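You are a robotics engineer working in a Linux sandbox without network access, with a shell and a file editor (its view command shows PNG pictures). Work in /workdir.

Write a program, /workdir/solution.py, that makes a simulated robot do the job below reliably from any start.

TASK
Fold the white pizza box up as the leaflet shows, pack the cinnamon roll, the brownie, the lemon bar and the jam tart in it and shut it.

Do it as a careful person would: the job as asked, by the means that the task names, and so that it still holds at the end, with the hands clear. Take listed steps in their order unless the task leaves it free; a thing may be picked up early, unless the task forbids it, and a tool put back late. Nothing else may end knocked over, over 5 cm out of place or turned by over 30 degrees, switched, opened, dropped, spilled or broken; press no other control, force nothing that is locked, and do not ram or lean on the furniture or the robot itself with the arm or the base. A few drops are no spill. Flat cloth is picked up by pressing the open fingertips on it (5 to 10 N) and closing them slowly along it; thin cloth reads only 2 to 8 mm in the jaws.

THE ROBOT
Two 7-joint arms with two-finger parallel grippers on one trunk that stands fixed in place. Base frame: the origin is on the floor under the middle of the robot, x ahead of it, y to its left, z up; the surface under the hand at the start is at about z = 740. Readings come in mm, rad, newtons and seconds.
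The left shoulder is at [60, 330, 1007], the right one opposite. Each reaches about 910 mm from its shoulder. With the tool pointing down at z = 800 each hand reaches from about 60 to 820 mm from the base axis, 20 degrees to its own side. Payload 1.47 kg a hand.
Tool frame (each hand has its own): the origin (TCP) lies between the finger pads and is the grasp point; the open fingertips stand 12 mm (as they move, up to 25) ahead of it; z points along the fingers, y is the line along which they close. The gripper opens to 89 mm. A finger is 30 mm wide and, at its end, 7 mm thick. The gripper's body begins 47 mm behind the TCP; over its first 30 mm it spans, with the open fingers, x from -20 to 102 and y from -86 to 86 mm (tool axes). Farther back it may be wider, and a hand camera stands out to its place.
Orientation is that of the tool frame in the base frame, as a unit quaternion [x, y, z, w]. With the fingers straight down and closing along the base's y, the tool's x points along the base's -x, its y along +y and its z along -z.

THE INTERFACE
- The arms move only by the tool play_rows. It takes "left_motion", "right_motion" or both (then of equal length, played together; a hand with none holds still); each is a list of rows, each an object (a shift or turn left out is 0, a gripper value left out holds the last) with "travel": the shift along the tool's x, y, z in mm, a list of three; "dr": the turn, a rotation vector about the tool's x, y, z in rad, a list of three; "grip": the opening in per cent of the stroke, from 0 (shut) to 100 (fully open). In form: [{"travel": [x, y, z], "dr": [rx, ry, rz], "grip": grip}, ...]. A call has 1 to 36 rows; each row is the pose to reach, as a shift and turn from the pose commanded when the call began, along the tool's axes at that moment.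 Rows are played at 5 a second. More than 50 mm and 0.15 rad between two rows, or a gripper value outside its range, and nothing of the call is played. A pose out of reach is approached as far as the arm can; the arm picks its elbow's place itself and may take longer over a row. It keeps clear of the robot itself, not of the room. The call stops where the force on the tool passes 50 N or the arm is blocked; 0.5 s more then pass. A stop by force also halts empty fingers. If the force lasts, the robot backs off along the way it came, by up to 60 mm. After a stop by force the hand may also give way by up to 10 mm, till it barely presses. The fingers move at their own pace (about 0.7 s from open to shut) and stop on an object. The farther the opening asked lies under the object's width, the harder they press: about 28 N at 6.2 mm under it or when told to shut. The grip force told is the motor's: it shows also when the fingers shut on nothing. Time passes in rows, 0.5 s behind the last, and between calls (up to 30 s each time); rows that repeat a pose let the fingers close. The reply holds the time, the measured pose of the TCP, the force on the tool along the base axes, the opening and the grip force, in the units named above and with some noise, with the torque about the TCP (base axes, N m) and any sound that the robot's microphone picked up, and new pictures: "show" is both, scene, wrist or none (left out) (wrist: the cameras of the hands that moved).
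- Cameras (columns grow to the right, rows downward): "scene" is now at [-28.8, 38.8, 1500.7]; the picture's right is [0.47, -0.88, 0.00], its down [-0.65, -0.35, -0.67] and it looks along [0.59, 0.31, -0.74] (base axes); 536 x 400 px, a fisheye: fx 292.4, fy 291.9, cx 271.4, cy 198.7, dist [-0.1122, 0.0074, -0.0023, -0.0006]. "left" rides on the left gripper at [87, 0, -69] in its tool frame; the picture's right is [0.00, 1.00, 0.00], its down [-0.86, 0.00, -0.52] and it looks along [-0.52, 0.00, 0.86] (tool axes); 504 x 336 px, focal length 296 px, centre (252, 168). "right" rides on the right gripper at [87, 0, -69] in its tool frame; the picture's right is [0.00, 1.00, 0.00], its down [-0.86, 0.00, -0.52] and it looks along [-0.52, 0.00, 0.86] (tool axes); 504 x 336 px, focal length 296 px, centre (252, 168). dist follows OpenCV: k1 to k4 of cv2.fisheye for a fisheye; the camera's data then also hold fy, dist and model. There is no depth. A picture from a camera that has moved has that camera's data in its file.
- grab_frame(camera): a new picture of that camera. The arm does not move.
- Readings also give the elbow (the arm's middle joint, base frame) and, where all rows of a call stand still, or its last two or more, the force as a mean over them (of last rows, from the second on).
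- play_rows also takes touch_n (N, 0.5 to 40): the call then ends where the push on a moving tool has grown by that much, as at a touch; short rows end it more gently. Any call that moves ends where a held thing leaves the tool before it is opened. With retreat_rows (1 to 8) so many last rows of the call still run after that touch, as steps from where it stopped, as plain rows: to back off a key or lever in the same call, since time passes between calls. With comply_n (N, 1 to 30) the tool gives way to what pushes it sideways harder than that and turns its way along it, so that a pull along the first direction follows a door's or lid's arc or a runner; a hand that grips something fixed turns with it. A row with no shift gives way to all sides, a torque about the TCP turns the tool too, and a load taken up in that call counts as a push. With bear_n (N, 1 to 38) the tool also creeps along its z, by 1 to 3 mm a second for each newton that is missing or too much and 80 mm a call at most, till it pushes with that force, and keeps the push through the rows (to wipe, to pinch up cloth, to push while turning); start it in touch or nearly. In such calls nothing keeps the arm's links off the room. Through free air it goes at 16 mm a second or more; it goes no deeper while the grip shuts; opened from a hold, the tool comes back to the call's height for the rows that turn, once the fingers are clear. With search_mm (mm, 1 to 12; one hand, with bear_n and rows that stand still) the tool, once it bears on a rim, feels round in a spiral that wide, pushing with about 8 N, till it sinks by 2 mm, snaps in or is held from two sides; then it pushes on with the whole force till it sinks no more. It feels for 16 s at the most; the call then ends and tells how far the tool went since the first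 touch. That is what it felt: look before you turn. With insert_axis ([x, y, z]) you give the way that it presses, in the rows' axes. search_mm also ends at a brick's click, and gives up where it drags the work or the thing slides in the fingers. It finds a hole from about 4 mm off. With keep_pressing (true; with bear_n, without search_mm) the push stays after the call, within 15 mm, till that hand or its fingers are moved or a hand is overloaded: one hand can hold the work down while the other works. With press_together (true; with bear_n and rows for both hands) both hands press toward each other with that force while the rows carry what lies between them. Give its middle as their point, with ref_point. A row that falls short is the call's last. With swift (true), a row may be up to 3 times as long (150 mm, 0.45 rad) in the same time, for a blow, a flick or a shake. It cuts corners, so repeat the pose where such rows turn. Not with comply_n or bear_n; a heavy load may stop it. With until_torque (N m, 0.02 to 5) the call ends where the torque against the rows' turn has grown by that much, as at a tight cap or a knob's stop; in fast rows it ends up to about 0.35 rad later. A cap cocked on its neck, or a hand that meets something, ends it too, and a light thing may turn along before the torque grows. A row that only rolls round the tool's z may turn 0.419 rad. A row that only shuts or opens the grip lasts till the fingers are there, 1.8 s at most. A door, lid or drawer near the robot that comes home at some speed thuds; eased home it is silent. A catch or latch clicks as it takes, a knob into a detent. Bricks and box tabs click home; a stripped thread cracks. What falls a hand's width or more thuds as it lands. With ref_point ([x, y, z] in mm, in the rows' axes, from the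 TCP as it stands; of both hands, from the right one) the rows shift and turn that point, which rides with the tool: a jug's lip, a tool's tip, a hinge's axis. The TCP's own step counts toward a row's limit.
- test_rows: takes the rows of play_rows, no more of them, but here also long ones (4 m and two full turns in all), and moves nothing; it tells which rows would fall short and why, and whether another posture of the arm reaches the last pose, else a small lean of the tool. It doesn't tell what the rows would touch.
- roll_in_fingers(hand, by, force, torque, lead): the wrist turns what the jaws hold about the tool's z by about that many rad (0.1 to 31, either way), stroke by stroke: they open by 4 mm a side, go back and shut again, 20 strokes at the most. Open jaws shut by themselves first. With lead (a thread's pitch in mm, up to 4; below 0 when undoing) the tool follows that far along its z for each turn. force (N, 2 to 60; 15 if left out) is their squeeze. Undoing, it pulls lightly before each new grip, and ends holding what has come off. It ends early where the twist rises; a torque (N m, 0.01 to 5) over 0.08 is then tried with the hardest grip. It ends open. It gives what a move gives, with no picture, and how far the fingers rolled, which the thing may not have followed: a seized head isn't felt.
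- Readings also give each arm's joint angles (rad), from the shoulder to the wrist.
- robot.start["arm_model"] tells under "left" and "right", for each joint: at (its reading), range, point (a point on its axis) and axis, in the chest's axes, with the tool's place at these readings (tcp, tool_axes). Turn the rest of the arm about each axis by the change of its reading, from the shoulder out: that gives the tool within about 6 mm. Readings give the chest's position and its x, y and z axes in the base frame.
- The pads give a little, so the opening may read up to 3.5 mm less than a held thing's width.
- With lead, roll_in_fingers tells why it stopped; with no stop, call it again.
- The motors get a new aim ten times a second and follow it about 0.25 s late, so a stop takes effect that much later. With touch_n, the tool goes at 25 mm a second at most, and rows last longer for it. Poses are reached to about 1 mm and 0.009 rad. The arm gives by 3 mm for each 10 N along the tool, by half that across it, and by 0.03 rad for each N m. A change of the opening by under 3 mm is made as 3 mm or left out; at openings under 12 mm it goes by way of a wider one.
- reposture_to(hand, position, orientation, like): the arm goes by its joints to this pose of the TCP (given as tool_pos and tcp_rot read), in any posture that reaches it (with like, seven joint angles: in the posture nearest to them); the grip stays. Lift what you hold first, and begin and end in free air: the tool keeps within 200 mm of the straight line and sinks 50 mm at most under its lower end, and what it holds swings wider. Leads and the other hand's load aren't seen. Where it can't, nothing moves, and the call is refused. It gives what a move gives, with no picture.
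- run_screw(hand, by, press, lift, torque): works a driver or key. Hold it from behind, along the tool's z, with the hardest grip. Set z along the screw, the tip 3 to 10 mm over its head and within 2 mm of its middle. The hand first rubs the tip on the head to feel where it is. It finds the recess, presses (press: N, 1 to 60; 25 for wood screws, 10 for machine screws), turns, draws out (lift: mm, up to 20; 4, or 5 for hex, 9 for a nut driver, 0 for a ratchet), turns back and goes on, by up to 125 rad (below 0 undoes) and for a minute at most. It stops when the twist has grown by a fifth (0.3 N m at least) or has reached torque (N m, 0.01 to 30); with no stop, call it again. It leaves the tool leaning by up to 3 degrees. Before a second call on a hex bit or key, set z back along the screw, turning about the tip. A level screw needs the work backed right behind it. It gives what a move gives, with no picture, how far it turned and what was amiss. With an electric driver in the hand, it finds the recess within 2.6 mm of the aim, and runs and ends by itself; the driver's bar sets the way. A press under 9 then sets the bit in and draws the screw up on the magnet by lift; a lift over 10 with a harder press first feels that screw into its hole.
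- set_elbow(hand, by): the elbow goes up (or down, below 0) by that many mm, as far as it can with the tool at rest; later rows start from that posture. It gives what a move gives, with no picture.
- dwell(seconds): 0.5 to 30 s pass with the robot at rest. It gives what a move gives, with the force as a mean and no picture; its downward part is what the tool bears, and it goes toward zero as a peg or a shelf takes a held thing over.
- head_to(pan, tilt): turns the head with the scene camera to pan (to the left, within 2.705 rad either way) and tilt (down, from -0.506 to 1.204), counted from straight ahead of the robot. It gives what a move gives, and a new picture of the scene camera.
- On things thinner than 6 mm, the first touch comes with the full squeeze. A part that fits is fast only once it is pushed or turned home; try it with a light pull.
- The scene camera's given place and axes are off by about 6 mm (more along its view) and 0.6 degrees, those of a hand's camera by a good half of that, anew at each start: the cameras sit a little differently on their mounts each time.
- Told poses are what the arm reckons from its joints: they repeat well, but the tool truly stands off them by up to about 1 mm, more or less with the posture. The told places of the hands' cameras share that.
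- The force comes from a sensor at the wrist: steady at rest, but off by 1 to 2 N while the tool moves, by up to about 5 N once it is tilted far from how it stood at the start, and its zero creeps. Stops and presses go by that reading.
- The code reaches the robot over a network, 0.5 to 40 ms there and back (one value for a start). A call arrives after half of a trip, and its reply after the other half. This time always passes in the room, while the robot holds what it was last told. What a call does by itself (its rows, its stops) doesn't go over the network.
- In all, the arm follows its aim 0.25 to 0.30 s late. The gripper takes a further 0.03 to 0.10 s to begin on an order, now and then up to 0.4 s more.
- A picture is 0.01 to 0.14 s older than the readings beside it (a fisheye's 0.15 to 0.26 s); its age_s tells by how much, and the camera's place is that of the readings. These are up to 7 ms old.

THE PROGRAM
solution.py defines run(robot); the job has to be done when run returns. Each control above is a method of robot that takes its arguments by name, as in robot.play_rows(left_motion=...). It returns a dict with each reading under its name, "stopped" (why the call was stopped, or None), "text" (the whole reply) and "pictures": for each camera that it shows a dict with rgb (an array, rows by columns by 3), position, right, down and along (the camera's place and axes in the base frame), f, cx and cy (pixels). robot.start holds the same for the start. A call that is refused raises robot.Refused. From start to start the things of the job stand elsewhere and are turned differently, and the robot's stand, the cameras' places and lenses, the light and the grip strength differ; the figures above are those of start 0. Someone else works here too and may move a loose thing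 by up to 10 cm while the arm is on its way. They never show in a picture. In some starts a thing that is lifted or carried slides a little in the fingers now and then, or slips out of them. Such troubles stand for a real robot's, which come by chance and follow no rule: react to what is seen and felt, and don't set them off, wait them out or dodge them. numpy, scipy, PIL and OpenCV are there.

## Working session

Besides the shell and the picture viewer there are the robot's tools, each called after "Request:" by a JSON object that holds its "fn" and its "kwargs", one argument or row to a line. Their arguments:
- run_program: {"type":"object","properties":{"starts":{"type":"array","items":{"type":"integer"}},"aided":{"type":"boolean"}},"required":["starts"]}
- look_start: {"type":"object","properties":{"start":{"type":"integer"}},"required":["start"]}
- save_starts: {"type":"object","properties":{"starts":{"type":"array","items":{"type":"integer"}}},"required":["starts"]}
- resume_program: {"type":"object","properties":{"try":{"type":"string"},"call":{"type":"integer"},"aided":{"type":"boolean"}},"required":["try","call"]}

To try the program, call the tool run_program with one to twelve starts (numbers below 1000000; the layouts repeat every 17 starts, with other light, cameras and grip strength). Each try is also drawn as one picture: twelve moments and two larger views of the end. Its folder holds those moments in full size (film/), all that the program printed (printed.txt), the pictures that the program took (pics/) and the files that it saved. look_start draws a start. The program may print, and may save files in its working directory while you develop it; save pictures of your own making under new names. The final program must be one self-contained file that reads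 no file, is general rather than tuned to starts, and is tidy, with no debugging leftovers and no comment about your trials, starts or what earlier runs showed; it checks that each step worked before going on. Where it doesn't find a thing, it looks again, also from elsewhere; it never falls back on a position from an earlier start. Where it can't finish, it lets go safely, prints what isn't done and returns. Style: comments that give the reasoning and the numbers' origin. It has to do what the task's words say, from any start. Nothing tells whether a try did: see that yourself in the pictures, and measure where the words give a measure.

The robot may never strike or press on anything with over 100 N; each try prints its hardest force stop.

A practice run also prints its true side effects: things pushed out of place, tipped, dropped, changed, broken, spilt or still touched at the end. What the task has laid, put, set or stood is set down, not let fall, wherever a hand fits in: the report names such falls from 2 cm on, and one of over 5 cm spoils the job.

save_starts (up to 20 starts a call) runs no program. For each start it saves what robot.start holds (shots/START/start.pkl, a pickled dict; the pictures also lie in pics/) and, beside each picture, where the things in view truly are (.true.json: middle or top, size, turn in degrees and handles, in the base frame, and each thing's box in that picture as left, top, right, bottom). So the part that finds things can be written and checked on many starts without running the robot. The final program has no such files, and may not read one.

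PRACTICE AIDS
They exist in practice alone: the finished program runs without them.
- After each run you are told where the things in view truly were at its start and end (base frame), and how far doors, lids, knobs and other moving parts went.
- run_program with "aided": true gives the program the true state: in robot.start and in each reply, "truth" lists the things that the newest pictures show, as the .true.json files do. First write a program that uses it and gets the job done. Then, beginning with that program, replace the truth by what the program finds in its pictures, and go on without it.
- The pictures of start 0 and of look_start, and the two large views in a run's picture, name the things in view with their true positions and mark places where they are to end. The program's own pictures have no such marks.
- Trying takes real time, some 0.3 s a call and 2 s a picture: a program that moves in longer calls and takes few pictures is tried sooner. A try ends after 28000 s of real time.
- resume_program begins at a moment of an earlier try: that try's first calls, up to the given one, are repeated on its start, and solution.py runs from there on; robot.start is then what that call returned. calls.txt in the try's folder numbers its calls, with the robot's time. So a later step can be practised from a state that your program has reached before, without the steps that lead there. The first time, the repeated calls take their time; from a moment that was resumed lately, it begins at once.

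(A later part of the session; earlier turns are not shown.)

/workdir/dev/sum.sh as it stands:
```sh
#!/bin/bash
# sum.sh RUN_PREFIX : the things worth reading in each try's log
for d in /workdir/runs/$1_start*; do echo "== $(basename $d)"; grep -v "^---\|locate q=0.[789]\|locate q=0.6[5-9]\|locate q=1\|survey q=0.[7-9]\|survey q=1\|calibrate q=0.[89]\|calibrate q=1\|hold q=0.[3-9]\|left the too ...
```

Request:
{"fn": "run_program", "kwargs": {
  "starts": [34,35,36,37,38,39,40,41,42,45,47,49],
  "aided": true
}}

```text
start 34: the program ran to its end; ended at 915 s after 492 calls; force stops 0; side effects: none; picture: runs/071_start34/film.png
truly, at the start (base frame, mm): white pizza box middle [463.0, 300.0, 741.0], turned -23.0 degrees; cinnamon roll middle [432.0, -30.0, 758.0], turned -29.0 degrees; white pizza box inside top [464.0, 302.0, 743.0], turned -23.0 degrees; brownie middle [454.0, -140.0, 755.0], turned -24.0 degrees; lemon bar middle [390.0, -105.0, 755.0], turned -33.0 degrees; jam tart middle [495.0, -64.0, 754.0], turned -29.0 degrees; white pizza box right side middle [560.0, 260.0, 741.0], turned to 0.0 degrees (shut 90.0, open 0.0); white pizza box right back ear middle [602.0, 362.0, 741.0], turned to 0.0 degrees (shut 90.0, open 0.0); white pizza box back wall middle [505.0, 402.0, 741.0], turned to -0.0 degrees (shut 90.0, open 0.0); baking tin middle [443.0, -85.0, 744.0], turned -29.0 degrees; white pizza box right front ear middle [517.0, 156.0, 741.0], turned to -0.0 degrees (shut 90.0, open 0.0); white pizza box front wall middle [421.0, 199.0, 741.0], turned to -0.0 degrees (shut 90.0, open 0.0); white pizza box left side middle [366.0, 341.0, 741.0], turned to 0.0 degrees (shut 90.0, open 0.0); white pizza box wall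 top middle [410.0, 174.0, 741.0], turned to -0.0 degrees (shut 90.0, open 0.0); white pizza box left back ear middle [408.0, 442.0, 741.0], turned to 0.0 degrees (shut 90.0, open 0.0); white pizza box right lid wing middle [635.0, 466.0, 741.0], turned to 0.0 degrees (shut 90.0, open 0.0)
truly, at the end (base frame, mm): white pizza box left back ear middle [382.0, 251.0, 765.0], turned to 89.4 degrees (shut 90.0, open 0.0); white pizza box back wall middle [437.0, 254.0, 765.0], turned to 87.3 degrees (shut 90.0, open 0.0); baking tin middle [443.0, -85.0, 744.0], turned -29.0 degrees
truly, parts that move: white pizza box right side turns from 90 (shut) to 0 (open) degrees: 0 at the start, 0 to 144.6 on the way, 89.3 at the end; white pizza box right back ear turns from 90 (shut) to 0 (open) degrees: 0 at the start, -23.6 to 148.2 on the way, 89.4 at the end; white pizza box back wall turns from 90 (shut) to 0 (open) degrees: -0 at the start, -1.9 to 90.5 on the way, 87.3 at the end; white pizza box right front ear turns from 90 (shut) to 0 (open) degrees: -0 at the start, -23.7 to 159.5 on the way, 89.6 at the end; white pizza box front wall turns from 90 (shut) to 0 (open) degrees: -0 at the start, -0 to 90.6 on the way, 89.4 at the end; white pizza box left side turns from 90 (shut) to 0 (open) degrees: 0 at the start, 0 to 144.8 on the way, 89.2 at the end; white pizza box wall top turns from 90 (shut) to 0 (open) degrees: -0 at the start, -0.1 to 98 on the way, 86.5 at the end; white pizza box left back ear turns from 90 (shut) to 0 (open) degrees: 0 at the start, -24.3 to 147.2 on the way, 89.4 at the end

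start 35: the program ran to its end; ended at 922 s after 495 calls; force stops 0; side effects: none; picture: runs/071_start35/film.png
truly, at the start (base frame, mm): white pizza box middle [413.0, 235.0, 741.0], turned 20.0 degrees; cinnamon roll middle [455.0, -133.0, 758.0], turned 86.0 degrees; white pizza box inside top [413.0, 237.0, 743.0], turned 20.0 degrees; brownie middle [545.0, -67.0, 755.0], turned 91.0 degrees; lemon bar middle [541.0, -139.0, 755.0], turned 82.0 degrees; jam tart middle [460.0, -62.0, 754.0], turned 86.0 degrees; white pizza box right side middle [512.0, 272.0, 741.0], turned to 0.0 degrees (shut 90.0, open 0.0); white pizza box right front ear middle [551.0, 166.0, 741.0], turned to -0.0 degrees (shut 90.0, open 0.0); white pizza box front wall middle [451.0, 132.0, 741.0], turned to -0.0 degrees (shut 90.0, open 0.0); white pizza box wall top middle [461.0, 106.0, 741.0], turned to -0.0 degrees (shut 90.0, open 0.0); white pizza box right back ear middle [474.0, 374.0, 741.0], turned to 0.0 degrees (shut 90.0, open 0.0); white pizza box back wall middle [375.0, 339.0, 741.0], turned to -0.0 degrees (shut 90.0, open 0.0); white pizza box inner wall middle [470.0, 82.0, 741.0], turned to 0.0 degrees (shut 90.0, open 0.0); white pizza box left side middle [314.0, 199.0, 741.0], turned to 0.0 degrees (shut 90.0, open 0.0); white pizza box left front ear middle [354.0, 93.0, 741.0], turned to -0.0 degrees (shut 90.0, open 0.0); leaflet middle [727.0, 360.0, 873.0], turned -98.0 degrees
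truly, at the end (base frame, mm): airlock bell middle [420.0, -680.0, 761.0], turned -90.0 degrees; white pizza box back wall middle [402.0, 218.0, 765.0], turned to 87.4 degrees (shut 90.0, open 0.0); baking tin middle [500.0, -100.0, 744.0], turned 86.0 degrees
truly, parts that move: white pizza box right side turns from 90 (shut) to 0 (open) degrees: 0 at the start, 0 to 143.2 on the way, 89.3 at the end; white pizza box right front ear turns from 90 (shut) to 0 (open) degrees: -0 at the start, -19.8 to 156.2 on the way, 89.6 at the end; white pizza box front wall turns from 90 (shut) to 0 (open) degrees: -0 at the start, -0.8 to 90.7 on the way, 89.4 at the end; white pizza box wall top turns from 90 (shut) to 0 (open) degrees: -0 at the start, -0.1 to 98 on the way, 89.1 at the end; white pizza box right back ear turns from 90 (shut) to 0 (open) degrees: 0 at the start, -19.7 to 146.4 on the way, 89.4 at the end; white pizza box back wall turns from 90 (shut) to 0 (open) degrees: -0 at the start, -1.9 to 90.6 on the way, 87.4 at the end; white pizza box inner wall turns from 90 (shut) to 0 (open) degrees: 0 at the start, 0 to 100.7 on the way, 90 at the end; white pizza box left side turns from 90 (shut) to 0 (open) degrees: 0 at the start, 0 to 146.5 on the way, 89.3 at the end

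start 36: the program ran to its end; ended at 825 s after 456 calls; force stops 0; side effects: bakebox roll bun broken; picture: runs/071_start36/film.png
truly, at the start (base frame, mm): white pizza box middle [435.0, 121.0, 741.0], turned 8.0 degrees; cinnamon roll middle [687.0, -223.0, 758.0], turned -152.0 degrees; white pizza box inside top [434.0, 122.0, 743.0], turned 8.0 degrees; brownie middle [582.0, -182.0, 755.0], turned -147.0 degrees; lemon bar middle [646.0, -148.0, 755.0], turned -156.0 degrees; jam tart middle [623.0, -257.0, 754.0], turned -152.0 degrees; white pizza box right side middle [539.0, 135.0, 741.0], turned to 0.0 degrees (shut 90.0, open 0.0); white pizza box front wall middle [450.0, 12.0, 741.0], turned to -0.0 degrees (shut 90.0, open 0.0); white pizza box back wall middle [420.0, 230.0, 741.0], turned to -0.0 degrees (shut 90.0, open 0.0); white pizza box left side middle [330.0, 106.0, 741.0], turned to 0.0 degrees (shut 90.0, open 0.0); white pizza box wall top middle [453.0, -15.0, 741.0], turned to -0.0 degrees (shut 90.0, open 0.0); white pizza box right front ear middle [554.0, 24.0, 741.0], turned to -0.0 degrees (shut 90.0, open 0.0); white pizza box right back ear middle [524.0, 244.0, 741.0], turned to 0.0 degrees (shut 90.0, open 0.0); white pizza box inner wall middle [457.0, -41.0, 741.0], turned to 0.0 degrees (shut 90.0, open 0.0); white pizza box left front ear middle [346.0, -5.0, 741.0], turned to -0.0 degrees (shut 90.0, open 0.0); white pizza box left back ear middle [316.0, 215.0, 741.0], turned to 0.0 degrees (shut 90.0, open 0.0)
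truly, at the end (base frame, mm): white pizza box left back ear middle [328.0, 265.0, 765.0], turned to 89.4 degrees (shut 90.0, open 0.0); white pizza box back wall middle [383.0, 270.0, 765.0], turned to 87.3 degrees (shut 90.0, open 0.0); white pizza box lid middle [383.0, 189.0, 788.0], turned to 92.9 degrees (shut 90.0, open 0.0)
truly, parts that move: white pizza box right side turns from 90 (shut) to 0 (open) degrees: 0 at the start, 0 to 144 on the way, 89.3 at the end; white pizza box front wall turns from 90 (shut) to 0 (open) degrees: -0 at the start, -1.6 to 90.7 on the way, 89.4 at the end; white pizza box back wall turns from 90 (shut) to 0 (open) degrees: -0 at the start, -2 to 90.6 on the way, 87.3 at the end; white pizza box left side turns from 90 (shut) to 0 (open) degrees: 0 at the start, 0 to 147.1 on the way, 89.2 at the end; white pizza box wall top turns from 90 (shut) to 0 (open) degrees: -0 at the start, -0 to 97.5 on the way, 89 at the end; white pizza box right front ear turns from 90 (shut) to 0 (open) degrees: -0 at the start, -21.9 to 156.1 on the way, 89.6 at the end; white pizza box right back ear turns from 90 (shut) to 0 (open) degrees: 0 at the start, -21.9 to 144.7 on the way, 89.4 at the end; white pizza box inner wall turns from 90 (shut) to 0 (open) degrees: 0 at the start, 0 to 109.2 on the way, 90.1 at the end

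start 37: the program ran to its end; ended at 869 s after 477 calls; force stops 0; side effects: none; picture: runs/071_start37/film.png
truly, at the start (base frame, mm): white pizza box middle [418.0, 75.0, 741.0], turned 12.0 degrees; cinnamon roll middle [462.0, -244.0, 758.0], turned -3.0 degrees; white pizza box inside top [418.0, 77.0, 743.0], turned 12.0 degrees; brownie middle [529.0, -334.0, 755.0], turned 2.0 degrees; lemon bar middle [457.0, -330.0, 755.0], turned -7.0 degrees; jam tart middle [533.0, -248.0, 754.0], turned -3.0 degrees; white pizza box right side middle [521.0, 97.0, 741.0], turned to 0.0 degrees (shut 90.0, open 0.0); white pizza box front wall middle [442.0, -32.0, 741.0], turned to -0.0 degrees (shut 90.0, open 0.0); white pizza box right front ear middle [545.0, -12.0, 741.0], turned to -0.0 degrees (shut 90.0, open 0.0); white pizza box wall top middle [447.0, -59.0, 741.0], turned to -0.0 degrees (shut 90.0, open 0.0); white pizza box back wall middle [395.0, 183.0, 741.0], turned to -0.0 degrees (shut 90.0, open 0.0); white pizza box left side middle [316.0, 53.0, 741.0], turned to 0.0 degrees (shut 90.0, open 0.0); white pizza box right back ear middle [498.0, 205.0, 741.0], turned to 0.0 degrees (shut 90.0, open 0.0); white pizza box inner wall middle [453.0, -85.0, 741.0], turned to 0.0 degrees (shut 90.0, open 0.0); baking tin middle [495.0, -289.0, 744.0], turned -3.0 degrees; white pizza box left front ear middle [340.0, -57.0, 741.0], turned to -0.0 degrees (shut 90.0, open 0.0)
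truly, at the end (base frame, mm): baking tin middle [495.0, -289.0, 744.0], turned -3.0 degrees; white pizza box back wall middle [433.0, 268.0, 765.0], turned to 87.4 degrees (shut 90.0, open 0.0)
truly, parts that move: white pizza box right side turns from 90 (shut) to 0 (open) degrees: 0 at the start, 0 to 143 on the way, 89.4 at the end; white pizza box front wall turns from 90 (shut) to 0 (open) degrees: -0 at the start, -2.7 to 90.6 on the way, 89.4 at the end; white pizza box right front ear turns from 90 (shut) to 0 (open) degrees: -0 at the start, -19.1 to 158 on the way, 89.6 at the end; white pizza box wall top turns from 90 (shut) to 0 (open) degrees: -0 at the start, -0.1 to 98 on the way, 88.4 at the end; white pizza box back wall turns from 90 (shut) to 0 (open) degrees: -0 at the start, -2 to 90.5 on the way, 87.4 at the end; white pizza box left side turns from 90 (shut) to 0 (open) degrees: 0 at the start, 0 to 146.6 on the way, 89.3 at the end; white pizza box right back ear turns from 90 (shut) to 0 (open) degrees: 0 at the start, -19 to 147.1 on the way, 89.4 at the end; white pizza box inner wall turns from 90 (shut) to 0 (open) degrees: 0 at the start, 0 to 100.3 on the way, 90.7 at the end

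start 38: the program ran to its end; ended at 951 s after 493 calls; force stops 0; side effects: none; picture: runs/071_start38/film.png
truly, at the start (base frame, mm): white pizza box middle [411.0, 188.0, 741.0], turned 171.0 degrees; cinnamon roll middle [561.0, -176.0, 758.0], turned 3.0 degrees; white pizza box inside top [411.0, 186.0, 743.0], turned 171.0 degrees; brownie middle [637.0, -258.0, 755.0], turned 8.0 degrees; lemon bar middle [566.0, -262.0, 755.0], turned -1.0 degrees; jam tart middle [633.0, -172.0, 754.0], turned 3.0 degrees; white pizza box lid flap middle [362.0, -124.0, 741.0], turned to 0.0 degrees (shut 90.0, open 0.0); white pizza box left lid wing middle [471.0, -43.0, 741.0], turned to 0.0 degrees (shut 90.0, open 0.0); white pizza box lid middle [377.0, -25.0, 741.0], turned to -0.0 degrees (shut 90.0, open 0.0); baking tin middle [599.0, -217.0, 744.0], turned 3.0 degrees; white pizza box left side middle [515.0, 171.0, 741.0], turned to 0.0 degrees (shut 90.0, open 0.0); white pizza box back wall middle [394.0, 79.0, 741.0], turned to -0.0 degrees (shut 90.0, open 0.0); white pizza box front wall middle [429.0, 297.0, 741.0], turned to -0.0 degrees (shut 90.0, open 0.0); white pizza box right side middle [307.0, 204.0, 741.0], turned to -0.0 degrees (shut 90.0, open 0.0); white pizza box wall top middle [433.0, 323.0, 741.0], turned to -0.0 degrees (shut 90.0, open 0.0); white pizza box left back ear middle [498.0, 63.0, 741.0], turned to 0.0 degrees (shut 90.0, open 0.0)
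truly, at the end (base frame, mm): white pizza box back wall middle [429.0, 264.0, 765.0], turned to 87.3 degrees (shut 90.0, open 0.0); baking tin middle [599.0, -217.0, 744.0], turned 3.0 degrees
truly, parts that move: white pizza box lid flap turns from 90 (shut) to 0 (open) degrees: 0 at the start, 0 to 125.1 on the way, 86.7 at the end; white pizza box left lid wing turns from 90 (shut) to 0 (open) degrees: 0 at the start, -0.1 to 157.9 on the way, 93 at the end; white pizza box lid turns from 90 (shut) to 0 (open) degrees: -0 at the start, -0.9 to 92.9 on the way, 92.9 at the end; white pizza box left side turns from 90 (shut) to 0 (open) degrees: 0 at the start, 0 to 146.7 on the way, 89.2 at the end; white pizza box back wall turns from 90 (shut) to 0 (open) degrees: -0 at the start, -1.9 to 90.5 on the way, 87.3 at the end; white pizza box front wall turns from 90 (shut) to 0 (open) degrees: -0 at the start, -1.2 to 90.6 on the way, 89.4 at the end; white pizza box right side turns from 90 (shut) to 0 (open) degrees: -0 at the start, -0 to 143.5 on the way, 89.2 at the end; white pizza box wall top turns from 90 (shut) to 0 (open) degrees: -0 at the start, -0.1 to 98 on the way, 87.4 at the end

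start 39: the program ran to its end; ended at 883 s after 474 calls; force stops 0; side effects: none; picture: runs/071_start39/film.png
truly, at the start (base frame, mm): white pizza box middle [357.0, 258.0, 741.0], turned 14.0 degrees; cinnamon roll middle [459.0, -75.0, 758.0], turned -85.0 degrees; white pizza box inside top [356.0, 259.0, 743.0], turned 14.0 degrees; brownie middle [379.0, -154.0, 755.0], turned -80.0 degrees; lemon bar middle [373.0, -82.0, 755.0], turned -89.0 degrees; jam tart middle [465.0, -147.0, 754.0], turned -85.0 degrees; baking tin middle [419.0, -115.0, 744.0], turned -85.0 degrees; white pizza box front wall middle [383.0, 151.0, 741.0], turned to -0.0 degrees (shut 90.0, open 0.0); white pizza box right side middle [459.0, 283.0, 741.0], turned to 0.0 degrees (shut 90.0, open 0.0); white pizza box right front ear middle [486.0, 174.0, 741.0], turned to -0.0 degrees (shut 90.0, open 0.0); white pizza box wall top middle [390.0, 125.0, 741.0], turned to -0.0 degrees (shut 90.0, open 0.0); white pizza box inner wall middle [396.0, 99.0, 741.0], turned to 0.0 degrees (shut 90.0, open 0.0); white pizza box left side middle [254.0, 232.0, 741.0], turned to 0.0 degrees (shut 90.0, open 0.0); white pizza box left front ear middle [282.0, 123.0, 741.0], turned to -0.0 degrees (shut 90.0, open 0.0); white pizza box back wall middle [330.0, 365.0, 741.0], turned to -0.0 degrees (shut 90.0, open 0.0); white pizza box right back ear middle [432.0, 389.0, 741.0], turned to 0.0 degrees (shut 90.0, open 0.0)
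truly, at the end (base frame, mm): baking tin middle [419.0, -115.0, 744.0], turned -85.0 degrees; white pizza box back wall middle [437.0, 235.0, 765.0], turned to 87.3 degrees (shut 90.0, open 0.0)
truly, parts that move: white pizza box front wall turns from 90 (shut) to 0 (open) degrees: -0 at the start, -1.4 to 90.6 on the way, 89.4 at the end; white pizza box right side turns from 90 (shut) to 0 (open) degrees: 0 at the start, 0 to 144.5 on the way, 89.3 at the end; white pizza box right front ear turns from 90 (shut) to 0 (open) degrees: -0 at the start, -23.1 to 158.1 on the way, 89.6 at the end; white pizza box wall top turns from 90 (shut) to 0 (open) degrees: -0 at the start, -0.1 to 97.7 on the way, 89 at the end; white pizza box inner wall turns from 90 (shut) to 0 (open) degrees: 0 at the start, 0 to 103.8 on the way, 90.1 at the end; white pizza box left side turns from 90 (shut) to 0 (open) degrees: 0 at the start, 0 to 146.7 on the way, 89.2 at the end; white pizza box left front ear turns from 90 (shut) to 0 (open) degrees: -0 at the start, -27.9 to 157 on the way, 89.6 at the end; white pizza box back wall turns from 90 (shut) to 0 (open) degrees: -0 at the start, -1.9 to 90.6 on the way, 87.3 at the end

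start 40: the program ran to its end; ended at 891 s after 467 calls; force stops 0; side effects: none; picture: runs/071_start40/film.png
truly, at the start (base frame, mm): white pizza box middle [481.0, 61.0, 741.0], turned 5.0 degrees; cinnamon roll middle [597.0, -190.0, 758.0], turned -67.0 degrees; white pizza box inside top [481.0, 62.0, 743.0], turned 5.0 degrees; brownie middle [545.0, -290.0, 755.0], turned -62.0 degrees; lemon bar middle [517.0, -224.0, 755.0], turned -71.0 degrees; jam tart middle [624.0, -257.0, 754.0], turned -67.0 degrees; white pizza box left side middle [377.0, 51.0, 741.0], turned to 0.0 degrees (shut 90.0, open 0.0); white pizza box back wall middle [471.0, 171.0, 741.0], turned to -0.0 degrees (shut 90.0, open 0.0); white pizza box front wall middle [491.0, -49.0, 741.0], turned to -0.0 degrees (shut 90.0, open 0.0); white pizza box right side middle [586.0, 70.0, 741.0], turned to 0.0 degrees (shut 90.0, open 0.0); white pizza box left back ear middle [367.0, 160.0, 741.0], turned to 0.0 degrees (shut 90.0, open 0.0); white pizza box left front ear middle [387.0, -61.0, 741.0], turned to -0.0 degrees (shut 90.0, open 0.0); white pizza box wall top middle [494.0, -76.0, 741.0], turned to -0.0 degrees (shut 90.0, open 0.0); white pizza box right back ear middle [576.0, 179.0, 741.0], turned to 0.0 degrees (shut 90.0, open 0.0); white pizza box inner wall middle [496.0, -102.0, 741.0], turned to 0.0 degrees (shut 90.0, open 0.0); white pizza box right front ear middle [596.0, -42.0, 741.0], turned to -0.0 degrees (shut 90.0, open 0.0)
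truly, at the end (base frame, mm): baking tin middle [571.0, -240.0, 744.0], turned -67.0 degrees; white pizza box left back ear middle [404.0, 222.0, 765.0], turned to 89.4 degrees (shut 90.0, open 0.0); white pizza box back wall middle [459.0, 226.0, 765.0], turned to 87.4 degrees (shut 90.0, open 0.0)
truly, parts that move: white pizza box left side turns from 90 (shut) to 0 (open) degrees: 0 at the start, 0 to 146.7 on the way, 89.3 at the end; white pizza box back wall turns from 90 (shut) to 0 (open) degrees: -0 at the start, -1.9 to 90.5 on the way, 87.4 at the end; white pizza box front wall turns from 90 (shut) to 0 (open) degrees: -0 at the start, -2 to 90.7 on the way, 89.4 at the end; white pizza box right side turns from 90 (shut) to 0 (open) degrees: 0 at the start, 0 to 143.3 on the way, 89.4 at the end; white pizza box left back ear turns from 90 (shut) to 0 (open) degrees: 0 at the start, -27.9 to 149.5 on the way, 89.4 at the end; white pizza box left front ear turns from 90 (shut) to 0 (open) degrees: -0 at the start, -27.9 to 157.1 on the way, 89.6 at the end; white pizza box wall top turns from 90 (shut) to 0 (open) degrees: -0 at the start, -0.1 to 97.9 on the way, 86.5 at the end; white pizza box right back ear turns from 90 (shut) to 0 (open) degrees: 0 at the start, -20 to 145.3 on the way, 89.4 at the end

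start 41: the program ran to its end; ended at 910 s after 491 calls; force stops 0; side effects: none; picture: runs/071_start41/film.png
truly, at the start (base frame, mm): white pizza box middle [512.0, 219.0, 741.0], turned 51.0 degrees; cinnamon roll middle [588.0, -63.0, 758.0], turned -18.0 degrees; white pizza box inside top [511.0, 220.0, 743.0], turned 51.0 degrees; brownie middle [630.0, -167.0, 755.0], turned -13.0 degrees; lemon bar middle [562.0, -145.0, 755.0], turned -22.0 degrees; jam tart middle [657.0, -85.0, 754.0], turned -18.0 degrees; white pizza box left side middle [447.0, 137.0, 741.0], turned to 0.0 degrees (shut 90.0, open 0.0); white pizza box left back ear middle [361.0, 205.0, 741.0], turned to 0.0 degrees (shut 90.0, open 0.0); white pizza box back wall middle [426.0, 288.0, 741.0], turned to -0.0 degrees (shut 90.0, open 0.0); white pizza box left lid wing middle [282.0, 281.0, 741.0], turned to 0.0 degrees (shut 90.0, open 0.0); white pizza box left front ear middle [535.0, 66.0, 741.0], turned to -0.0 degrees (shut 90.0, open 0.0); white pizza box lid middle [344.0, 353.0, 741.0], turned to -0.0 degrees (shut 90.0, open 0.0); white pizza box front wall middle [599.0, 150.0, 741.0], turned to -0.0 degrees (shut 90.0, open 0.0); white pizza box right side middle [578.0, 301.0, 741.0], turned to -0.0 degrees (shut 90.0, open 0.0); white pizza box right back ear middle [492.0, 369.0, 741.0], turned to 0.0 degrees (shut 90.0, open 0.0); white pizza box wall top middle [620.0, 133.0, 741.0], turned to 0.0 degrees (shut 90.0, open 0.0)
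truly, at the end (base frame, mm): white pizza box back wall middle [454.0, 232.0, 765.0], turned to 87.4 degrees (shut 90.0, open 0.0)
truly, parts that move: white pizza box left side turns from 90 (shut) to 0 (open) degrees: 0 at the start, 0 to 146 on the way, 89.3 at the end; white pizza box left back ear turns from 90 (shut) to 0 (open) degrees: 0 at the start, -27.5 to 148.5 on the way, 89.4 at the end; white pizza box back wall turns from 90 (shut) to 0 (open) degrees: -0 at the start, -1.9 to 90.6 on the way, 87.4 at the end; white pizza box left lid wing turns from 90 (shut) to 0 (open) degrees: 0 at the start, 0 to 158.8 on the way, 93.5 at the end; white pizza box left front ear turns from 90 (shut) to 0 (open) degrees: -0 at the start, -27.6 to 156.6 on the way, 89.6 at the end; white pizza box lid turns from 90 (shut) to 0 (open) degrees: -0 at the start, -0.9 to 93.3 on the way, 93.3 at the end; white pizza box front wall turns from 90 (shut) to 0 (open) degrees: -0 at the start, -2.7 to 90.6 on the way, 89.4 at the end; white pizza box right side turns from 90 (shut) to 0 (open) degrees: -0 at the start, -0 to 142.6 on the way, 89.5 at the end

start 42: the program ran to its end; ended at 902 s after 490 calls; force stops 0; side effects: none; picture: runs/071_start42/film.png
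truly, at the start (base frame, mm): white pizza box middle [425.0, 164.0, 741.0], turned -29.0 degrees; cinnamon roll middle [427.0, -193.0, 758.0], turned 128.0 degrees; white pizza box inside top [426.0, 165.0, 743.0], turned -29.0 degrees; brownie middle [451.0, -83.0, 755.0], turned 133.0 degrees; lemon bar middle [495.0, -140.0, 755.0], turned 124.0 degrees; jam tart middle [383.0, -136.0, 754.0], turned 128.0 degrees; white pizza box right side middle [517.0, 112.0, 741.0], turned to 0.0 degrees (shut 90.0, open 0.0); white pizza box back wall middle [479.0, 260.0, 741.0], turned to -0.0 degrees (shut 90.0, open 0.0); white pizza box front wall middle [371.0, 67.0, 741.0], turned to -0.0 degrees (shut 90.0, open 0.0); white pizza box left side middle [334.0, 215.0, 741.0], turned to 0.0 degrees (shut 90.0, open 0.0); white pizza box wall top middle [358.0, 44.0, 741.0], turned to -0.0 degrees (shut 90.0, open 0.0); white pizza box right back ear middle [570.0, 208.0, 741.0], turned to 0.0 degrees (shut 90.0, open 0.0); baking tin middle [439.0, -138.0, 744.0], turned 128.0 degrees; white pizza box right front ear middle [462.0, 14.0, 741.0], turned to -0.0 degrees (shut 90.0, open 0.0); white pizza box left back ear middle [388.0, 311.0, 741.0], turned to 0.0 degrees (shut 90.0, open 0.0); white pizza box left front ear middle [279.0, 117.0, 741.0], turned to -0.0 degrees (shut 90.0, open 0.0)
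truly, at the end (base frame, mm): baking tin middle [439.0, -138.0, 744.0], turned 128.0 degrees; white pizza box left back ear middle [371.0, 223.0, 765.0], turned to 89.4 degrees (shut 90.0, open 0.0); white pizza box back wall middle [426.0, 227.0, 765.0], turned to 87.3 degrees (shut 90.0, open 0.0)
truly, parts that move: white pizza box right side turns from 90 (shut) to 0 (open) degrees: 0 at the start, 0 to 143.6 on the way, 89.4 at the end; white pizza box back wall turns from 90 (shut) to 0 (open) degrees: -0 at the start, -2 to 90.5 on the way, 87.3 at the end; white pizza box front wall turns from 90 (shut) to 0 (open) degrees: -0 at the start, -2.1 to 90.7 on the way, 89.4 at the end; white pizza box left side turns from 90 (shut) to 0 (open) degrees: 0 at the start, 0 to 146.7 on the way, 89.3 at the end; white pizza box wall top turns from 90 (shut) to 0 (open) degrees: -0 at the start, -0.1 to 97.9 on the way, 85.4 at the end; white pizza box right back ear turns from 90 (shut) to 0 (open) degrees: 0 at the start, -20.7 to 144.6 on the way, 89.4 at the end; white pizza box right front ear turns from 90 (shut) to 0 (open) degrees: -0 at the start, -20.7 to 155.4 on the way, 89.6 at the end; white pizza box left back ear turns from 90 (shut) to 0 (open) degrees: 0 at the start, -27.9 to 147.5 on the way, 89.4 at the end

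start 45: the program ran to its end; ended at 868 s after 466 calls; force stops 0; side effects: none; picture: runs/071_start45/film.png
truly, at the start (base frame, mm): white pizza box middle [388.0, 175.0, 741.0], turned 10.0 degrees; cinnamon roll middle [526.0, -276.0, 758.0], turned 159.0 degrees; white pizza box inside top [388.0, 176.0, 743.0], turned 10.0 degrees; brownie middle [491.0, -170.0, 755.0], turned 164.0 degrees; lemon bar middle [558.0, -196.0, 755.0], turned 155.0 degrees; jam tart middle [459.0, -250.0, 754.0], turned 159.0 degrees; white pizza box front wall middle [406.0, 66.0, 741.0], turned to -0.0 degrees (shut 90.0, open 0.0); white pizza box right side middle [492.0, 192.0, 741.0], turned to 0.0 degrees (shut 90.0, open 0.0); white pizza box right front ear middle [510.0, 81.0, 741.0], turned to -0.0 degrees (shut 90.0, open 0.0); white pizza box wall top middle [411.0, 39.0, 741.0], turned to -0.0 degrees (shut 90.0, open 0.0); baking tin middle [508.0, -223.0, 744.0], turned 159.0 degrees; white pizza box inner wall middle [415.0, 13.0, 741.0], turned to 0.0 degrees (shut 90.0, open 0.0); white pizza box left side middle [284.0, 157.0, 741.0], turned to 0.0 degrees (shut 90.0, open 0.0); white pizza box left front ear middle [303.0, 46.0, 741.0], turned to -0.0 degrees (shut 90.0, open 0.0); white pizza box back wall middle [369.0, 283.0, 741.0], turned to -0.0 degrees (shut 90.0, open 0.0); white pizza box right back ear middle [473.0, 300.0, 741.0], turned to 0.0 degrees (shut 90.0, open 0.0)
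truly, at the end (base frame, mm): baking tin middle [508.0, -223.0, 744.0], turned 159.0 degrees; white pizza box left back ear middle [368.0, 269.0, 765.0], turned to 89.4 degrees (shut 90.0, open 0.0); white pizza box back wall middle [423.0, 274.0, 765.0], turned to 87.3 degrees (shut 90.0, open 0.0); airlock bell middle [470.0, -730.0, 761.0], turned -90.0 degrees; white pizza box lid middle [424.0, 193.0, 788.0], turned to 92.9 degrees (shut 90.0, open 0.0); white pizza box left lid wing middle [348.0, 189.0, 770.0], turned to 92.0 degrees (shut 90.0, open 0.0)
truly, parts that move: white pizza box front wall turns from 90 (shut) to 0 (open) degrees: -0 at the start, -1.1 to 90.7 on the way, 89.4 at the end; white pizza box right side turns from 90 (shut) to 0 (open) degrees: 0 at the start, 0 to 144 on the way, 89.4 at the end; white pizza box right front ear turns from 90 (shut) to 0 (open) degrees: -0 at the start, -21.7 to 156.3 on the way, 89.6 at the end; white pizza box wall top turns from 90 (shut) to 0 (open) degrees: -0 at the start, -0 to 97.9 on the way, 88.9 at the end; white pizza box inner wall turns from 90 (shut) to 0 (open) degrees: 0 at the start, 0 to 100.4 on the way, 90.2 at the end; white pizza box left side turns from 90 (shut) to 0 (open) degrees: 0 at the start, 0 to 146.1 on the way, 89.2 at the end; white pizza box left front ear turns from 90 (shut) to 0 (open) degrees: -0 at the start, -27.7 to 156.3 on the way, 89.6 at the end; white pizza box back wall turns from 90 (shut) to 0 (open) degrees: -0 at the start, -1.9 to 90.6 on the way, 87.3 at the end

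start 47: the program ran to its end; ended at 844 s after 493 calls; force stops 0; side effects: none; picture: runs/071_start47/film.png
truly, at the start (base frame, mm): white pizza box middle [347.0, 82.0, 741.0], turned 15.0 degrees; cinnamon roll middle [441.0, -254.0, 758.0], turned -40.0 degrees; white pizza box inside top [347.0, 84.0, 743.0], turned 15.0 degrees; brownie middle [441.0, -366.0, 755.0], turned -35.0 degrees; lemon bar middle [386.0, -320.0, 755.0], turned -44.0 degrees; jam tart middle [496.0, -300.0, 754.0], turned -40.0 degrees; white pizza box right side middle [449.0, 109.0, 741.0], turned to -0.0 degrees (shut 90.0, open 0.0); white pizza box right front ear middle [478.0, 0.0, 741.0], turned to -0.0 degrees (shut 90.0, open 0.0); white pizza box front wall middle [375.0, -24.0, 741.0], turned to -0.0 degrees (shut 90.0, open 0.0); baking tin middle [441.0, -310.0, 744.0], turned -40.0 degrees; white pizza box wall top middle [382.0, -50.0, 741.0], turned to -0.0 degrees (shut 90.0, open 0.0); white pizza box right back ear middle [421.0, 215.0, 741.0], turned to 0.0 degrees (shut 90.0, open 0.0); white pizza box inner wall middle [389.0, -76.0, 741.0], turned to -0.0 degrees (shut 90.0, open 0.0); white pizza box back wall middle [319.0, 189.0, 741.0], turned to -0.0 degrees (shut 90.0, open 0.0); white pizza box left side middle [246.0, 56.0, 741.0], turned to -0.0 degrees (shut 90.0, open 0.0); white pizza box left front ear middle [274.0, -53.0, 741.0], turned to -0.0 degrees (shut 90.0, open 0.0)
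truly, at the end (base frame, mm): white pizza box middle [426.0, 180.0, 741.0], turned -1.0 degrees; cinnamon roll middle [459.0, 146.0, 757.0], turned -1.0 degrees; white pizza box inside top [427.0, 181.0, 743.0], turned -1.0 degrees; brownie middle [460.0, 216.0, 754.0], turned -1.0 degrees; lemon bar middle [391.0, 56.0, 751.0], turned -77.0 degrees; jam tart middle [393.0, 146.0, 753.0], turned -36.0 degrees; white pizza box lid flap middle [431.0, 435.0, 882.0], turned to 60.8 degrees (shut 90.0, open 0.0); white pizza box left lid wing middle [356.0, 365.0, 833.0], turned to 101.2 degrees (shut 90.0, open 0.0); white pizza box lid middle [430.0, 371.0, 816.0], turned to -0.2 degrees (shut 90.0, open 0.0); baking tin middle [441.0, -310.0, 744.0], turned -40.0 degrees; white pizza box right lid wing middle [505.0, 362.0, 833.0], turned to 94.8 degrees (shut 90.0, open 0.0); white pizza box left back ear middle [373.0, 267.0, 765.0], turned to 84.2 degrees (shut 90.0, open 0.0); white pizza box back wall middle [428.0, 286.0, 755.0], turned to 35.6 degrees (shut 90.0, open 0.0); white pizza box right back ear middle [483.0, 264.0, 765.0], turned to 84.9 degrees (shut 90.0, open 0.0)
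truly, parts that move: white pizza box right side turns from 90 (shut) to 0 (open) degrees: -0 at the start, -0 to 143.2 on the way, 89.6 at the end; white pizza box right front ear turns from 90 (shut) to 0 (open) degrees: -0 at the start, -19.8 to 156.5 on the way, 89.6 at the end; white pizza box front wall turns from 90 (shut) to 0 (open) degrees: -0 at the start, -0.1 to 90.6 on the way, 89.4 at the end; white pizza box wall top turns from 90 (shut) to 0 (open) degrees: -0 at the start, -0.1 to 93.8 on the way, 88 at the end; white pizza box right back ear turns from 90 (shut) to 0 (open) degrees: 0 at the start, -19.8 to 143.5 on the way, 84.9 at the end; white pizza box inner wall turns from 90 (shut) to 0 (open) degrees: -0 at the start, -0 to 108.7 on the way, 91.2 at the end; white pizza box back wall turns from 90 (shut) to 0 (open) degrees: -0 at the start, -2 to 83.2 on the way, 35.6 at the end; white pizza box left side turns from 90 (shut) to 0 (open) degrees: -0 at the start, -0 to 146.1 on the way, 89.1 at the end

start 49: the program ran to its end; ended at 952 s after 523 calls; force stops 0; side effects: none; picture: runs/071_start49/film.png
truly, at the start (base frame, mm): white pizza box middle [462.0, 350.0, 741.0], turned -41.0 degrees; cinnamon roll middle [586.0, -78.0, 758.0], turned 125.0 degrees; white pizza box inside top [463.0, 351.0, 743.0], turned -41.0 degrees; brownie middle [616.0, 30.0, 755.0], turned 130.0 degrees; lemon bar middle [657.0, -29.0, 755.0], turned 121.0 degrees; jam tart middle [545.0, -19.0, 754.0], turned 125.0 degrees; baking tin middle [601.0, -24.0, 744.0], turned 125.0 degrees; white pizza box front wall middle [390.0, 266.0, 741.0], turned to -0.0 degrees (shut 90.0, open 0.0); white pizza box wall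 top middle [373.0, 246.0, 741.0], turned to -0.0 degrees (shut 90.0, open 0.0); white pizza box inner wall middle [356.0, 226.0, 741.0], turned to 0.0 degrees (shut 90.0, open 0.0); white pizza box left front ear middle [309.0, 333.0, 741.0], turned to -0.0 degrees (shut 90.0, open 0.0); white pizza box right front ear middle [469.0, 196.0, 741.0], turned to -0.0 degrees (shut 90.0, open 0.0); white pizza box left side middle [382.0, 419.0, 741.0], turned to 0.0 degrees (shut 90.0, open 0.0); white pizza box right side middle [542.0, 282.0, 741.0], turned to 0.0 degrees (shut 90.0, open 0.0); white pizza box back wall middle [534.0, 434.0, 741.0], turned to -0.0 degrees (shut 90.0, open 0.0); white pizza box left back ear middle [454.0, 502.0, 741.0], turned to 0.0 degrees (shut 90.0, open 0.0)
truly, at the end (base frame, mm): white pizza box left back ear middle [376.0, 232.0, 765.0], turned to 89.4 degrees (shut 90.0, open 0.0); airlock bell middle [520.0, -680.0, 761.0], turned -90.0 degrees; white pizza box back wall middle [431.0, 236.0, 765.0], turned to 87.3 degrees (shut 90.0, open 0.0)
truly, parts that move: white pizza box front wall turns from 90 (shut) to 0 (open) degrees: -0 at the start, -2.5 to 90.6 on the way, 89.4 at the end; white pizza box wall top turns from 90 (shut) to 0 (open) degrees: -0 at the start, -0.1 to 97.8 on the way, 88.1 at the end; white pizza box inner wall turns from 90 (shut) to 0 (open) degrees: 0 at the start, -0.1 to 103.9 on the way, 91.1 at the end; white pizza box left front ear turns from 90 (shut) to 0 (open) degrees: -0 at the start, -26.2 to 156.7 on the way, 89.6 at the end; white pizza box right front ear turns from 90 (shut) to 0 (open) degrees: -0 at the start, -21.1 to 157.1 on the way, 89.6 at the end; white pizza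 box left side turns from 90 (shut) to 0 (open) degrees: 0 at the start, 0 to 145.5 on the way, 89.3 at the end; white pizza box right side turns from 90 (shut) to 0 (open) degrees: 0 at the start, 0 to 143.7 on the way, 89.4 at the end; white pizza box back wall turns from 90 (shut) to 0 (open) degrees: -0 at the start, -2 to 90.5 on the way, 87.3 at the end
```

```bash
cd /workdir && dev/sum.sh 071 150 | cut -c1-170; for s in 36 47; do echo "##### $s"; sed -n '/--- carry/,$p' runs/071_start$s/log.txt | sed -E 's/ +/ /g' | cut -c1-170; tail -3 runs/071_start$s/printed.txt | cut -c1-300; done
```

```text
== 071_start34
The box is folded, packed and shut.
[442 t=915] end bw=87 lbe=89 rbe=89 ([436.0, 166.0, 741.0], -1.0, 0)
134 61 53 45 42 42 95 35 71 71 51 35 35 30 32 
== 071_start35
The box is folded, packed and shut.
[447 t=922] end bw=87 lbe=89 rbe=89 ([402.0, 131.0, 741.0], 0.0, 0)
98 57 52 43 43 41 150 37 72 71 53 33 27 29 30 
== 071_start36
The box is folded, packed and shut.
[410 t=825] end bw=87 lbe=89 l=93 rbe=89 ([384.0, 182.0, 741.0], 0.0, 0)
95 56 50 46 42 42 63 35 68 69 52 39 29 28 33 
== 071_start37
Packing the cinnamon roll: it is no longer where it was
The box is folded, packed and shut.
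[428 t=869] end bw=87 lbe=89 rbe=89 ([434.0, 181.0, 741.0], 1.0, 0)
      2 --- carry cinnamon roll
98 57 51 43 43 42 87 35 69 68 52 16 32 29 31 32 
== 071_start38
The box is folded, packed and shut.
[443 t=951] end bw=87 lbe=89 rbe=89 ([438.0, 176.0, 741.0], 5.0, 0)
202 58 52 46 44 43 63 36 72 70 54 30 34 32 32 
== 071_start39
The box is folded, packed and shut.
[427 t=883] end bw=87 lbe=89 rbe=89 ([436.0, 147.0, 741.0], -1.0, 0)
100 58 63 44 42 43 98 36 72 72 54 29 30 27 32 
== 071_start40
The box is folded, packed and shut.
[420 t=891] end bw=87 lbe=89 ([459.0, 139.0, 741.0], 0.0, 0)
103 59 55 44 47 45 98 37 71 71 53 34 30 30 32 
== 071_start41
The box is folded, packed and shut.
[442 t=910] end bw=87 lbe=89 ([454.0, 144.0, 741.0], 0.0, 0)
135 58 52 44 43 41 95 35 71 72 51 31 35 31 35 
== 071_start42
The box is folded, packed and shut.
[441 t=902] end bw=87 lbe=89 ([427.0, 140.0, 741.0], 0.0, 0)
135 56 55 44 42 43 95 35 74 69 51 33 27 30 32 
== 071_start45
The box is folded, packed and shut.
[420 t=868] end bw=87 lbe=89 llw=92 l=93 rbe=89 ([424.0, 186.0, 741.0], 1.0, 0)
97 58 52 46 42 42 90 36 70 71 53 35 28 30 35 
== 071_start47
Packing the lemon bar: there is no room to grip the lemon bar
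Packing the lemon bar: there is no room to grip the lemon bar
Packing the lemon bar: there is no room to grip the lemon bar
Packing the lemon bar: there is no room to grip the lemon bar
Stopped: still outside the box: lemon bar. Not done: pack the pastries, shut the box.
[433 t=844] end bw=36 lbe=84 llw=101 l=-0 lf=61 rbe=85 rlw=95 ([426.0, 180.0, 741.0], -1.0, 0)
      3 --- carry cinnamon roll
      5 --- carry lemon bar
97 57 51 44 42 42 64 36 73 69 51 23 23 32 35 23 19 7 7 7 
== 071_start49
Packing the jam tart: it is no longer where it was
The box is folded, packed and shut.
[470 t=952] end bw=87 lbe=89 rbe=89 ([431.0, 148.0, 741.0], 0.0, 0)
      2 --- carry jam tart
132 58 64 44 44 41 125 35 70 70 52 34 28 30 12 32 
##### 36
--- carry cinnamon roll t=622.2
 !! 315 grip_softly:1217 stopped in row 7 (right hand): the held thing left the tool; the commanded pose is now the measured one
 315 grip_softly:1217 t=638 gap 448 r tip [ 298.5 -407.8 10. ] F [ 0.1 -0.2 0.6] w 46.0 g 4 STOP stopped in row 7 (right hand): the held thing left the tool;
 !! 317 grip_softly:1217 stopped in row 7 (right hand): the held thing left the tool; the commanded pose is now the measured one
 317 grip_softly:1217 t=640 gap 448 r tip [ 297.7 -407.8 9.2] F [ 0.4 -0.3 0.2] w 45.5 g 2 STOP stopped in row 7 (right hand): the held thing left the tool;
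 !! 318 grip_softly:1217 stopped in row 1 (right hand): the held thing left the tool; the commanded pose is now the measured one
 318 grip_softly:1217 t=642 gap 448 r tip [ 298.1 -407.8 9.3] F [ 0.3 -0.2 0.2] w 44.0 g 6 STOP stopped in row 1 (right hand): the held thing left the tool;
 !! 320 grip_softly:1217 stopped in row 7 (right hand): the held thing left the tool; the commanded pose is now the measured one
 320 grip_softly:1217 t=645 gap 449 r tip [ 298.1 -408.7 10. ] F [ 0.4 -0.2 0.1] w 43.1 g 8 STOP stopped in row 7 (right hand): the held thing left the tool;
 grip cinnamon roll ask 40.2 is 40.7 F 2.6 score 0.75 off [-0.2 -1.1]
 tray [('cin', 0.81, 32.0, -33.0)]
--- carry brownie t=662.1
 grip brownie ask 41.0 is 42.0 F 3.2 score 0.87 off [0.9 0.3]
 tray [('cin', 0.83, 32.0, -32.0), ('bro', 0.89, 32.0, 37.0)]
--- carry lemon bar t=691.9
 grip lemon bar ask 40.2 is 41.1 F 4.1 score 0.89 off [ 0.4 -0.3]
 tray [('cin', 0.8, 32.0, -33.0), ('bro', 0.9, 32.0, 36.0), ('lem', 0.87, -33.0, 36.0)]
--- carry jam tart t=720.8
 grip jam tart ask 46.0 is 47.3 F 2.4 score 0.94 off [-0.1 -0.3]
 tray [('cin', 0.8, 32.0, -33.0), ('bro', 0.89, 31.0, 36.0), ('lem', 0.88, -34.0, 36.0), ('jam', 0.93, -33.0, -33.0)]
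--- Shutting the lid t=754.2
The box is folded, packed and shut.
[410 t=825] end bw=87 lbe=89 l=93 rbe=89 ([384.0, 182.0, 741.0], 0.0, 0)
##### 47
--- carry cinnamon roll t=630.6
 !! 315 grip_softly:1217 stopped in row 7 (right hand): the held thing left the tool; the commanded pose is now the measured one
 315 grip_softly:1217 t=645 gap 414 r tip [ 27.1 -429.7 9.9] F [0. 0. 0.8] w 47.5 g 1 STOP stopped in row 7 (right hand): the held thing left the tool;
 grip cinnamon roll ask 44.5 is 46.8 F 4.8 score 0.72 off [-0.6 0.4]
 !! 317 carry:1240 stopped in row 4 (right hand): the held thing left the tool; the commanded pose is now the measured one
 317 carry:1240 t=648 gap 430 r tip [ 27. -429.3 69.2] F [-0.2 0.1 0.2] w 43.9 g 0 STOP stopped in row 4 (right hand): the held thing left the tool;
Packing the cinnamon roll: stopped in row 4 (right hand): the held thing left the tool; the commanded pose is now the measured one
 tray []
--- carry cinnamon roll t=654.3
 !! 329 grip_softly:1217 stopped in row 7 (right hand): the held thing left the tool; the commanded pose is now the measured one
 329 grip_softly:1217 t=667 gap 414 r tip [ 24.1 -430.2 10.2] F [-0.7 -0. 1.1] w 45.1 g 6 STOP stopped in row 7 (right hand): the held thing left the tool;
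 !! 330 grip_softly:1217 stopped in row 1 (right hand): the held thing left the tool; the commanded pose is now the measured one
 330 grip_softly:1217 t=669 gap 414 r tip [ 24.5 -430.3 9.6] F [-0.1 -0. -0.2] w 46.1 g 2 STOP stopped in row 1 (right hand): the held thing left the tool;
 grip cinnamon roll ask 44.5 is 45.6 F 2.3 score 0.75 off [-0.5 0.2]
 !! 332 carry:1240 stopped in row 4 (right hand): the held thing left the tool; the commanded pose is now the measured one
 332 carry:1240 t=671 gap 429 r tip [ 24. -430.7 67.2] F [0.2 0.5 0.8] w 43.9 g 0 STOP stopped in row 4 (right hand): the held thing left the tool;
Packing the cinnamon roll: stopped in row 4 (right hand): the held thing left the tool; the commanded pose is now the measured one
 tray []
--- carry cinnamon roll t=677.7
 !! 344 grip_softly:1217 stopped in row 7 (right hand): the held thing left the tool; the commanded pose is now the measured one
 344 grip_softly:1217 t=691 gap 415 r tip [ 23.6 -430.9 9.4] F [-0.4 -0.6 0. ] w 45.6 g 2 STOP stopped in row 7 (right hand): the held thing left the tool;
 !! 346 grip_softly:1217 stopped in row 7 (right hand): the held thing left the tool; the commanded pose is now the measured one
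 346 grip_softly:1217 t=694 gap 415 r tip [ 24.1 -430.8 11.2] F [-0.1 -0.3 0.3] w 45.6 g 1 STOP stopped in row 7 (right hand): the held thing left the tool;
 grip cinnamon roll ask 42.3 is 43.7 F 4.4 score 0.72 off [-1.9 0.6]
 tray [('cin', 0.88, 34.0, -32.0)]
--- carry brownie t=710.5
 grip brownie ask 41.0 is 42.0 F 2.3 score 0.85 off [-1.2 1. ]
 tray [('cin', 0.86, 35.0, -32.0), ('bro', 0.89, 34.0, 38.0)]
--- carry lemon bar t=745.5
 grip lemon bar ask 40.2 is 41.3 F 3.5 score 0.89 off [-1. -0.6]
 !! 381 carry:1241 stopped in row 17 (right hand): the held thing left the tool; the commanded pose is now the measured one
 381 carry:1241 t=764 gap 261 r tip [-33.1 -65. 70.3] F [-0.6 0.6 0.3] w 39.6 g 0 STOP stopped in row 17 (right hand): the held thing left the tool
Packing the lemon bar: stopped in row 17 (right hand): the held thing left the tool; the commanded pose is now the measured one
 tray [('cin', 0.87, 34.0, -32.0), ('bro', 0.89, 34.0, 38.0)]
--- carry lemon bar t=768.8
Packing the lemon bar: there is no room to grip the lemon bar
 tray [('cin', 0.88, 34.0, -32.0), ('bro', 0.89, 34.0, 38.0)]
--- carry lemon bar t=787.8
Packing the lemon bar: there is no room to grip the lemon bar
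 tray [('cin', 0.86, 34.0, -32.0), ('bro', 0.89, 34.0, 38.0)]
--- carry lemon bar t=795.3
Packing the lemon bar: there is no room to grip the lemon bar
 tray [('cin', 0.88, 34.0, -32.0), ('bro', 0.89, 34.0, 38.0)]
--- carry lemon bar t=802.6
Packing the lemon bar: there is no room to grip the lemon bar
 tray [('cin', 0.87, 34.0, -32.0), ('bro', 0.89, 34.0, 38.0)]
--- carry jam tart t=810.0
 !! 423 grip_softly:1217 stopped in row 7 (right hand): the held thing left the tool; the commanded pose is now the measured one
 423 grip_softly:1217 t=824 gap 429 r tip [ 79.2 -475.8 10.4] F [-0.5 -0.1 0.3] w 48.0 g 3 STOP stopped in row 7 (right hand): the held thing left the tool;
 grip jam tart ask 46.0 is 46.8 F 3.1 score 0.95 off [-0.9 1.3]
 tray [('cin', 0.87, 34.0, -32.0), ('bro', 0.89, 34.0, 38.0), ('jam', 0.95, -32.0, -33.0)]
Stopped: still outside the box: lemon bar. Not done: pack the pastries, shut the box.
[433 t=844] end bw=36 lbe=84 llw=101 l=-0 lf=61 rbe=85 rlw=95 ([426.0, 180.0, 741.0], -1.0, 0)
```

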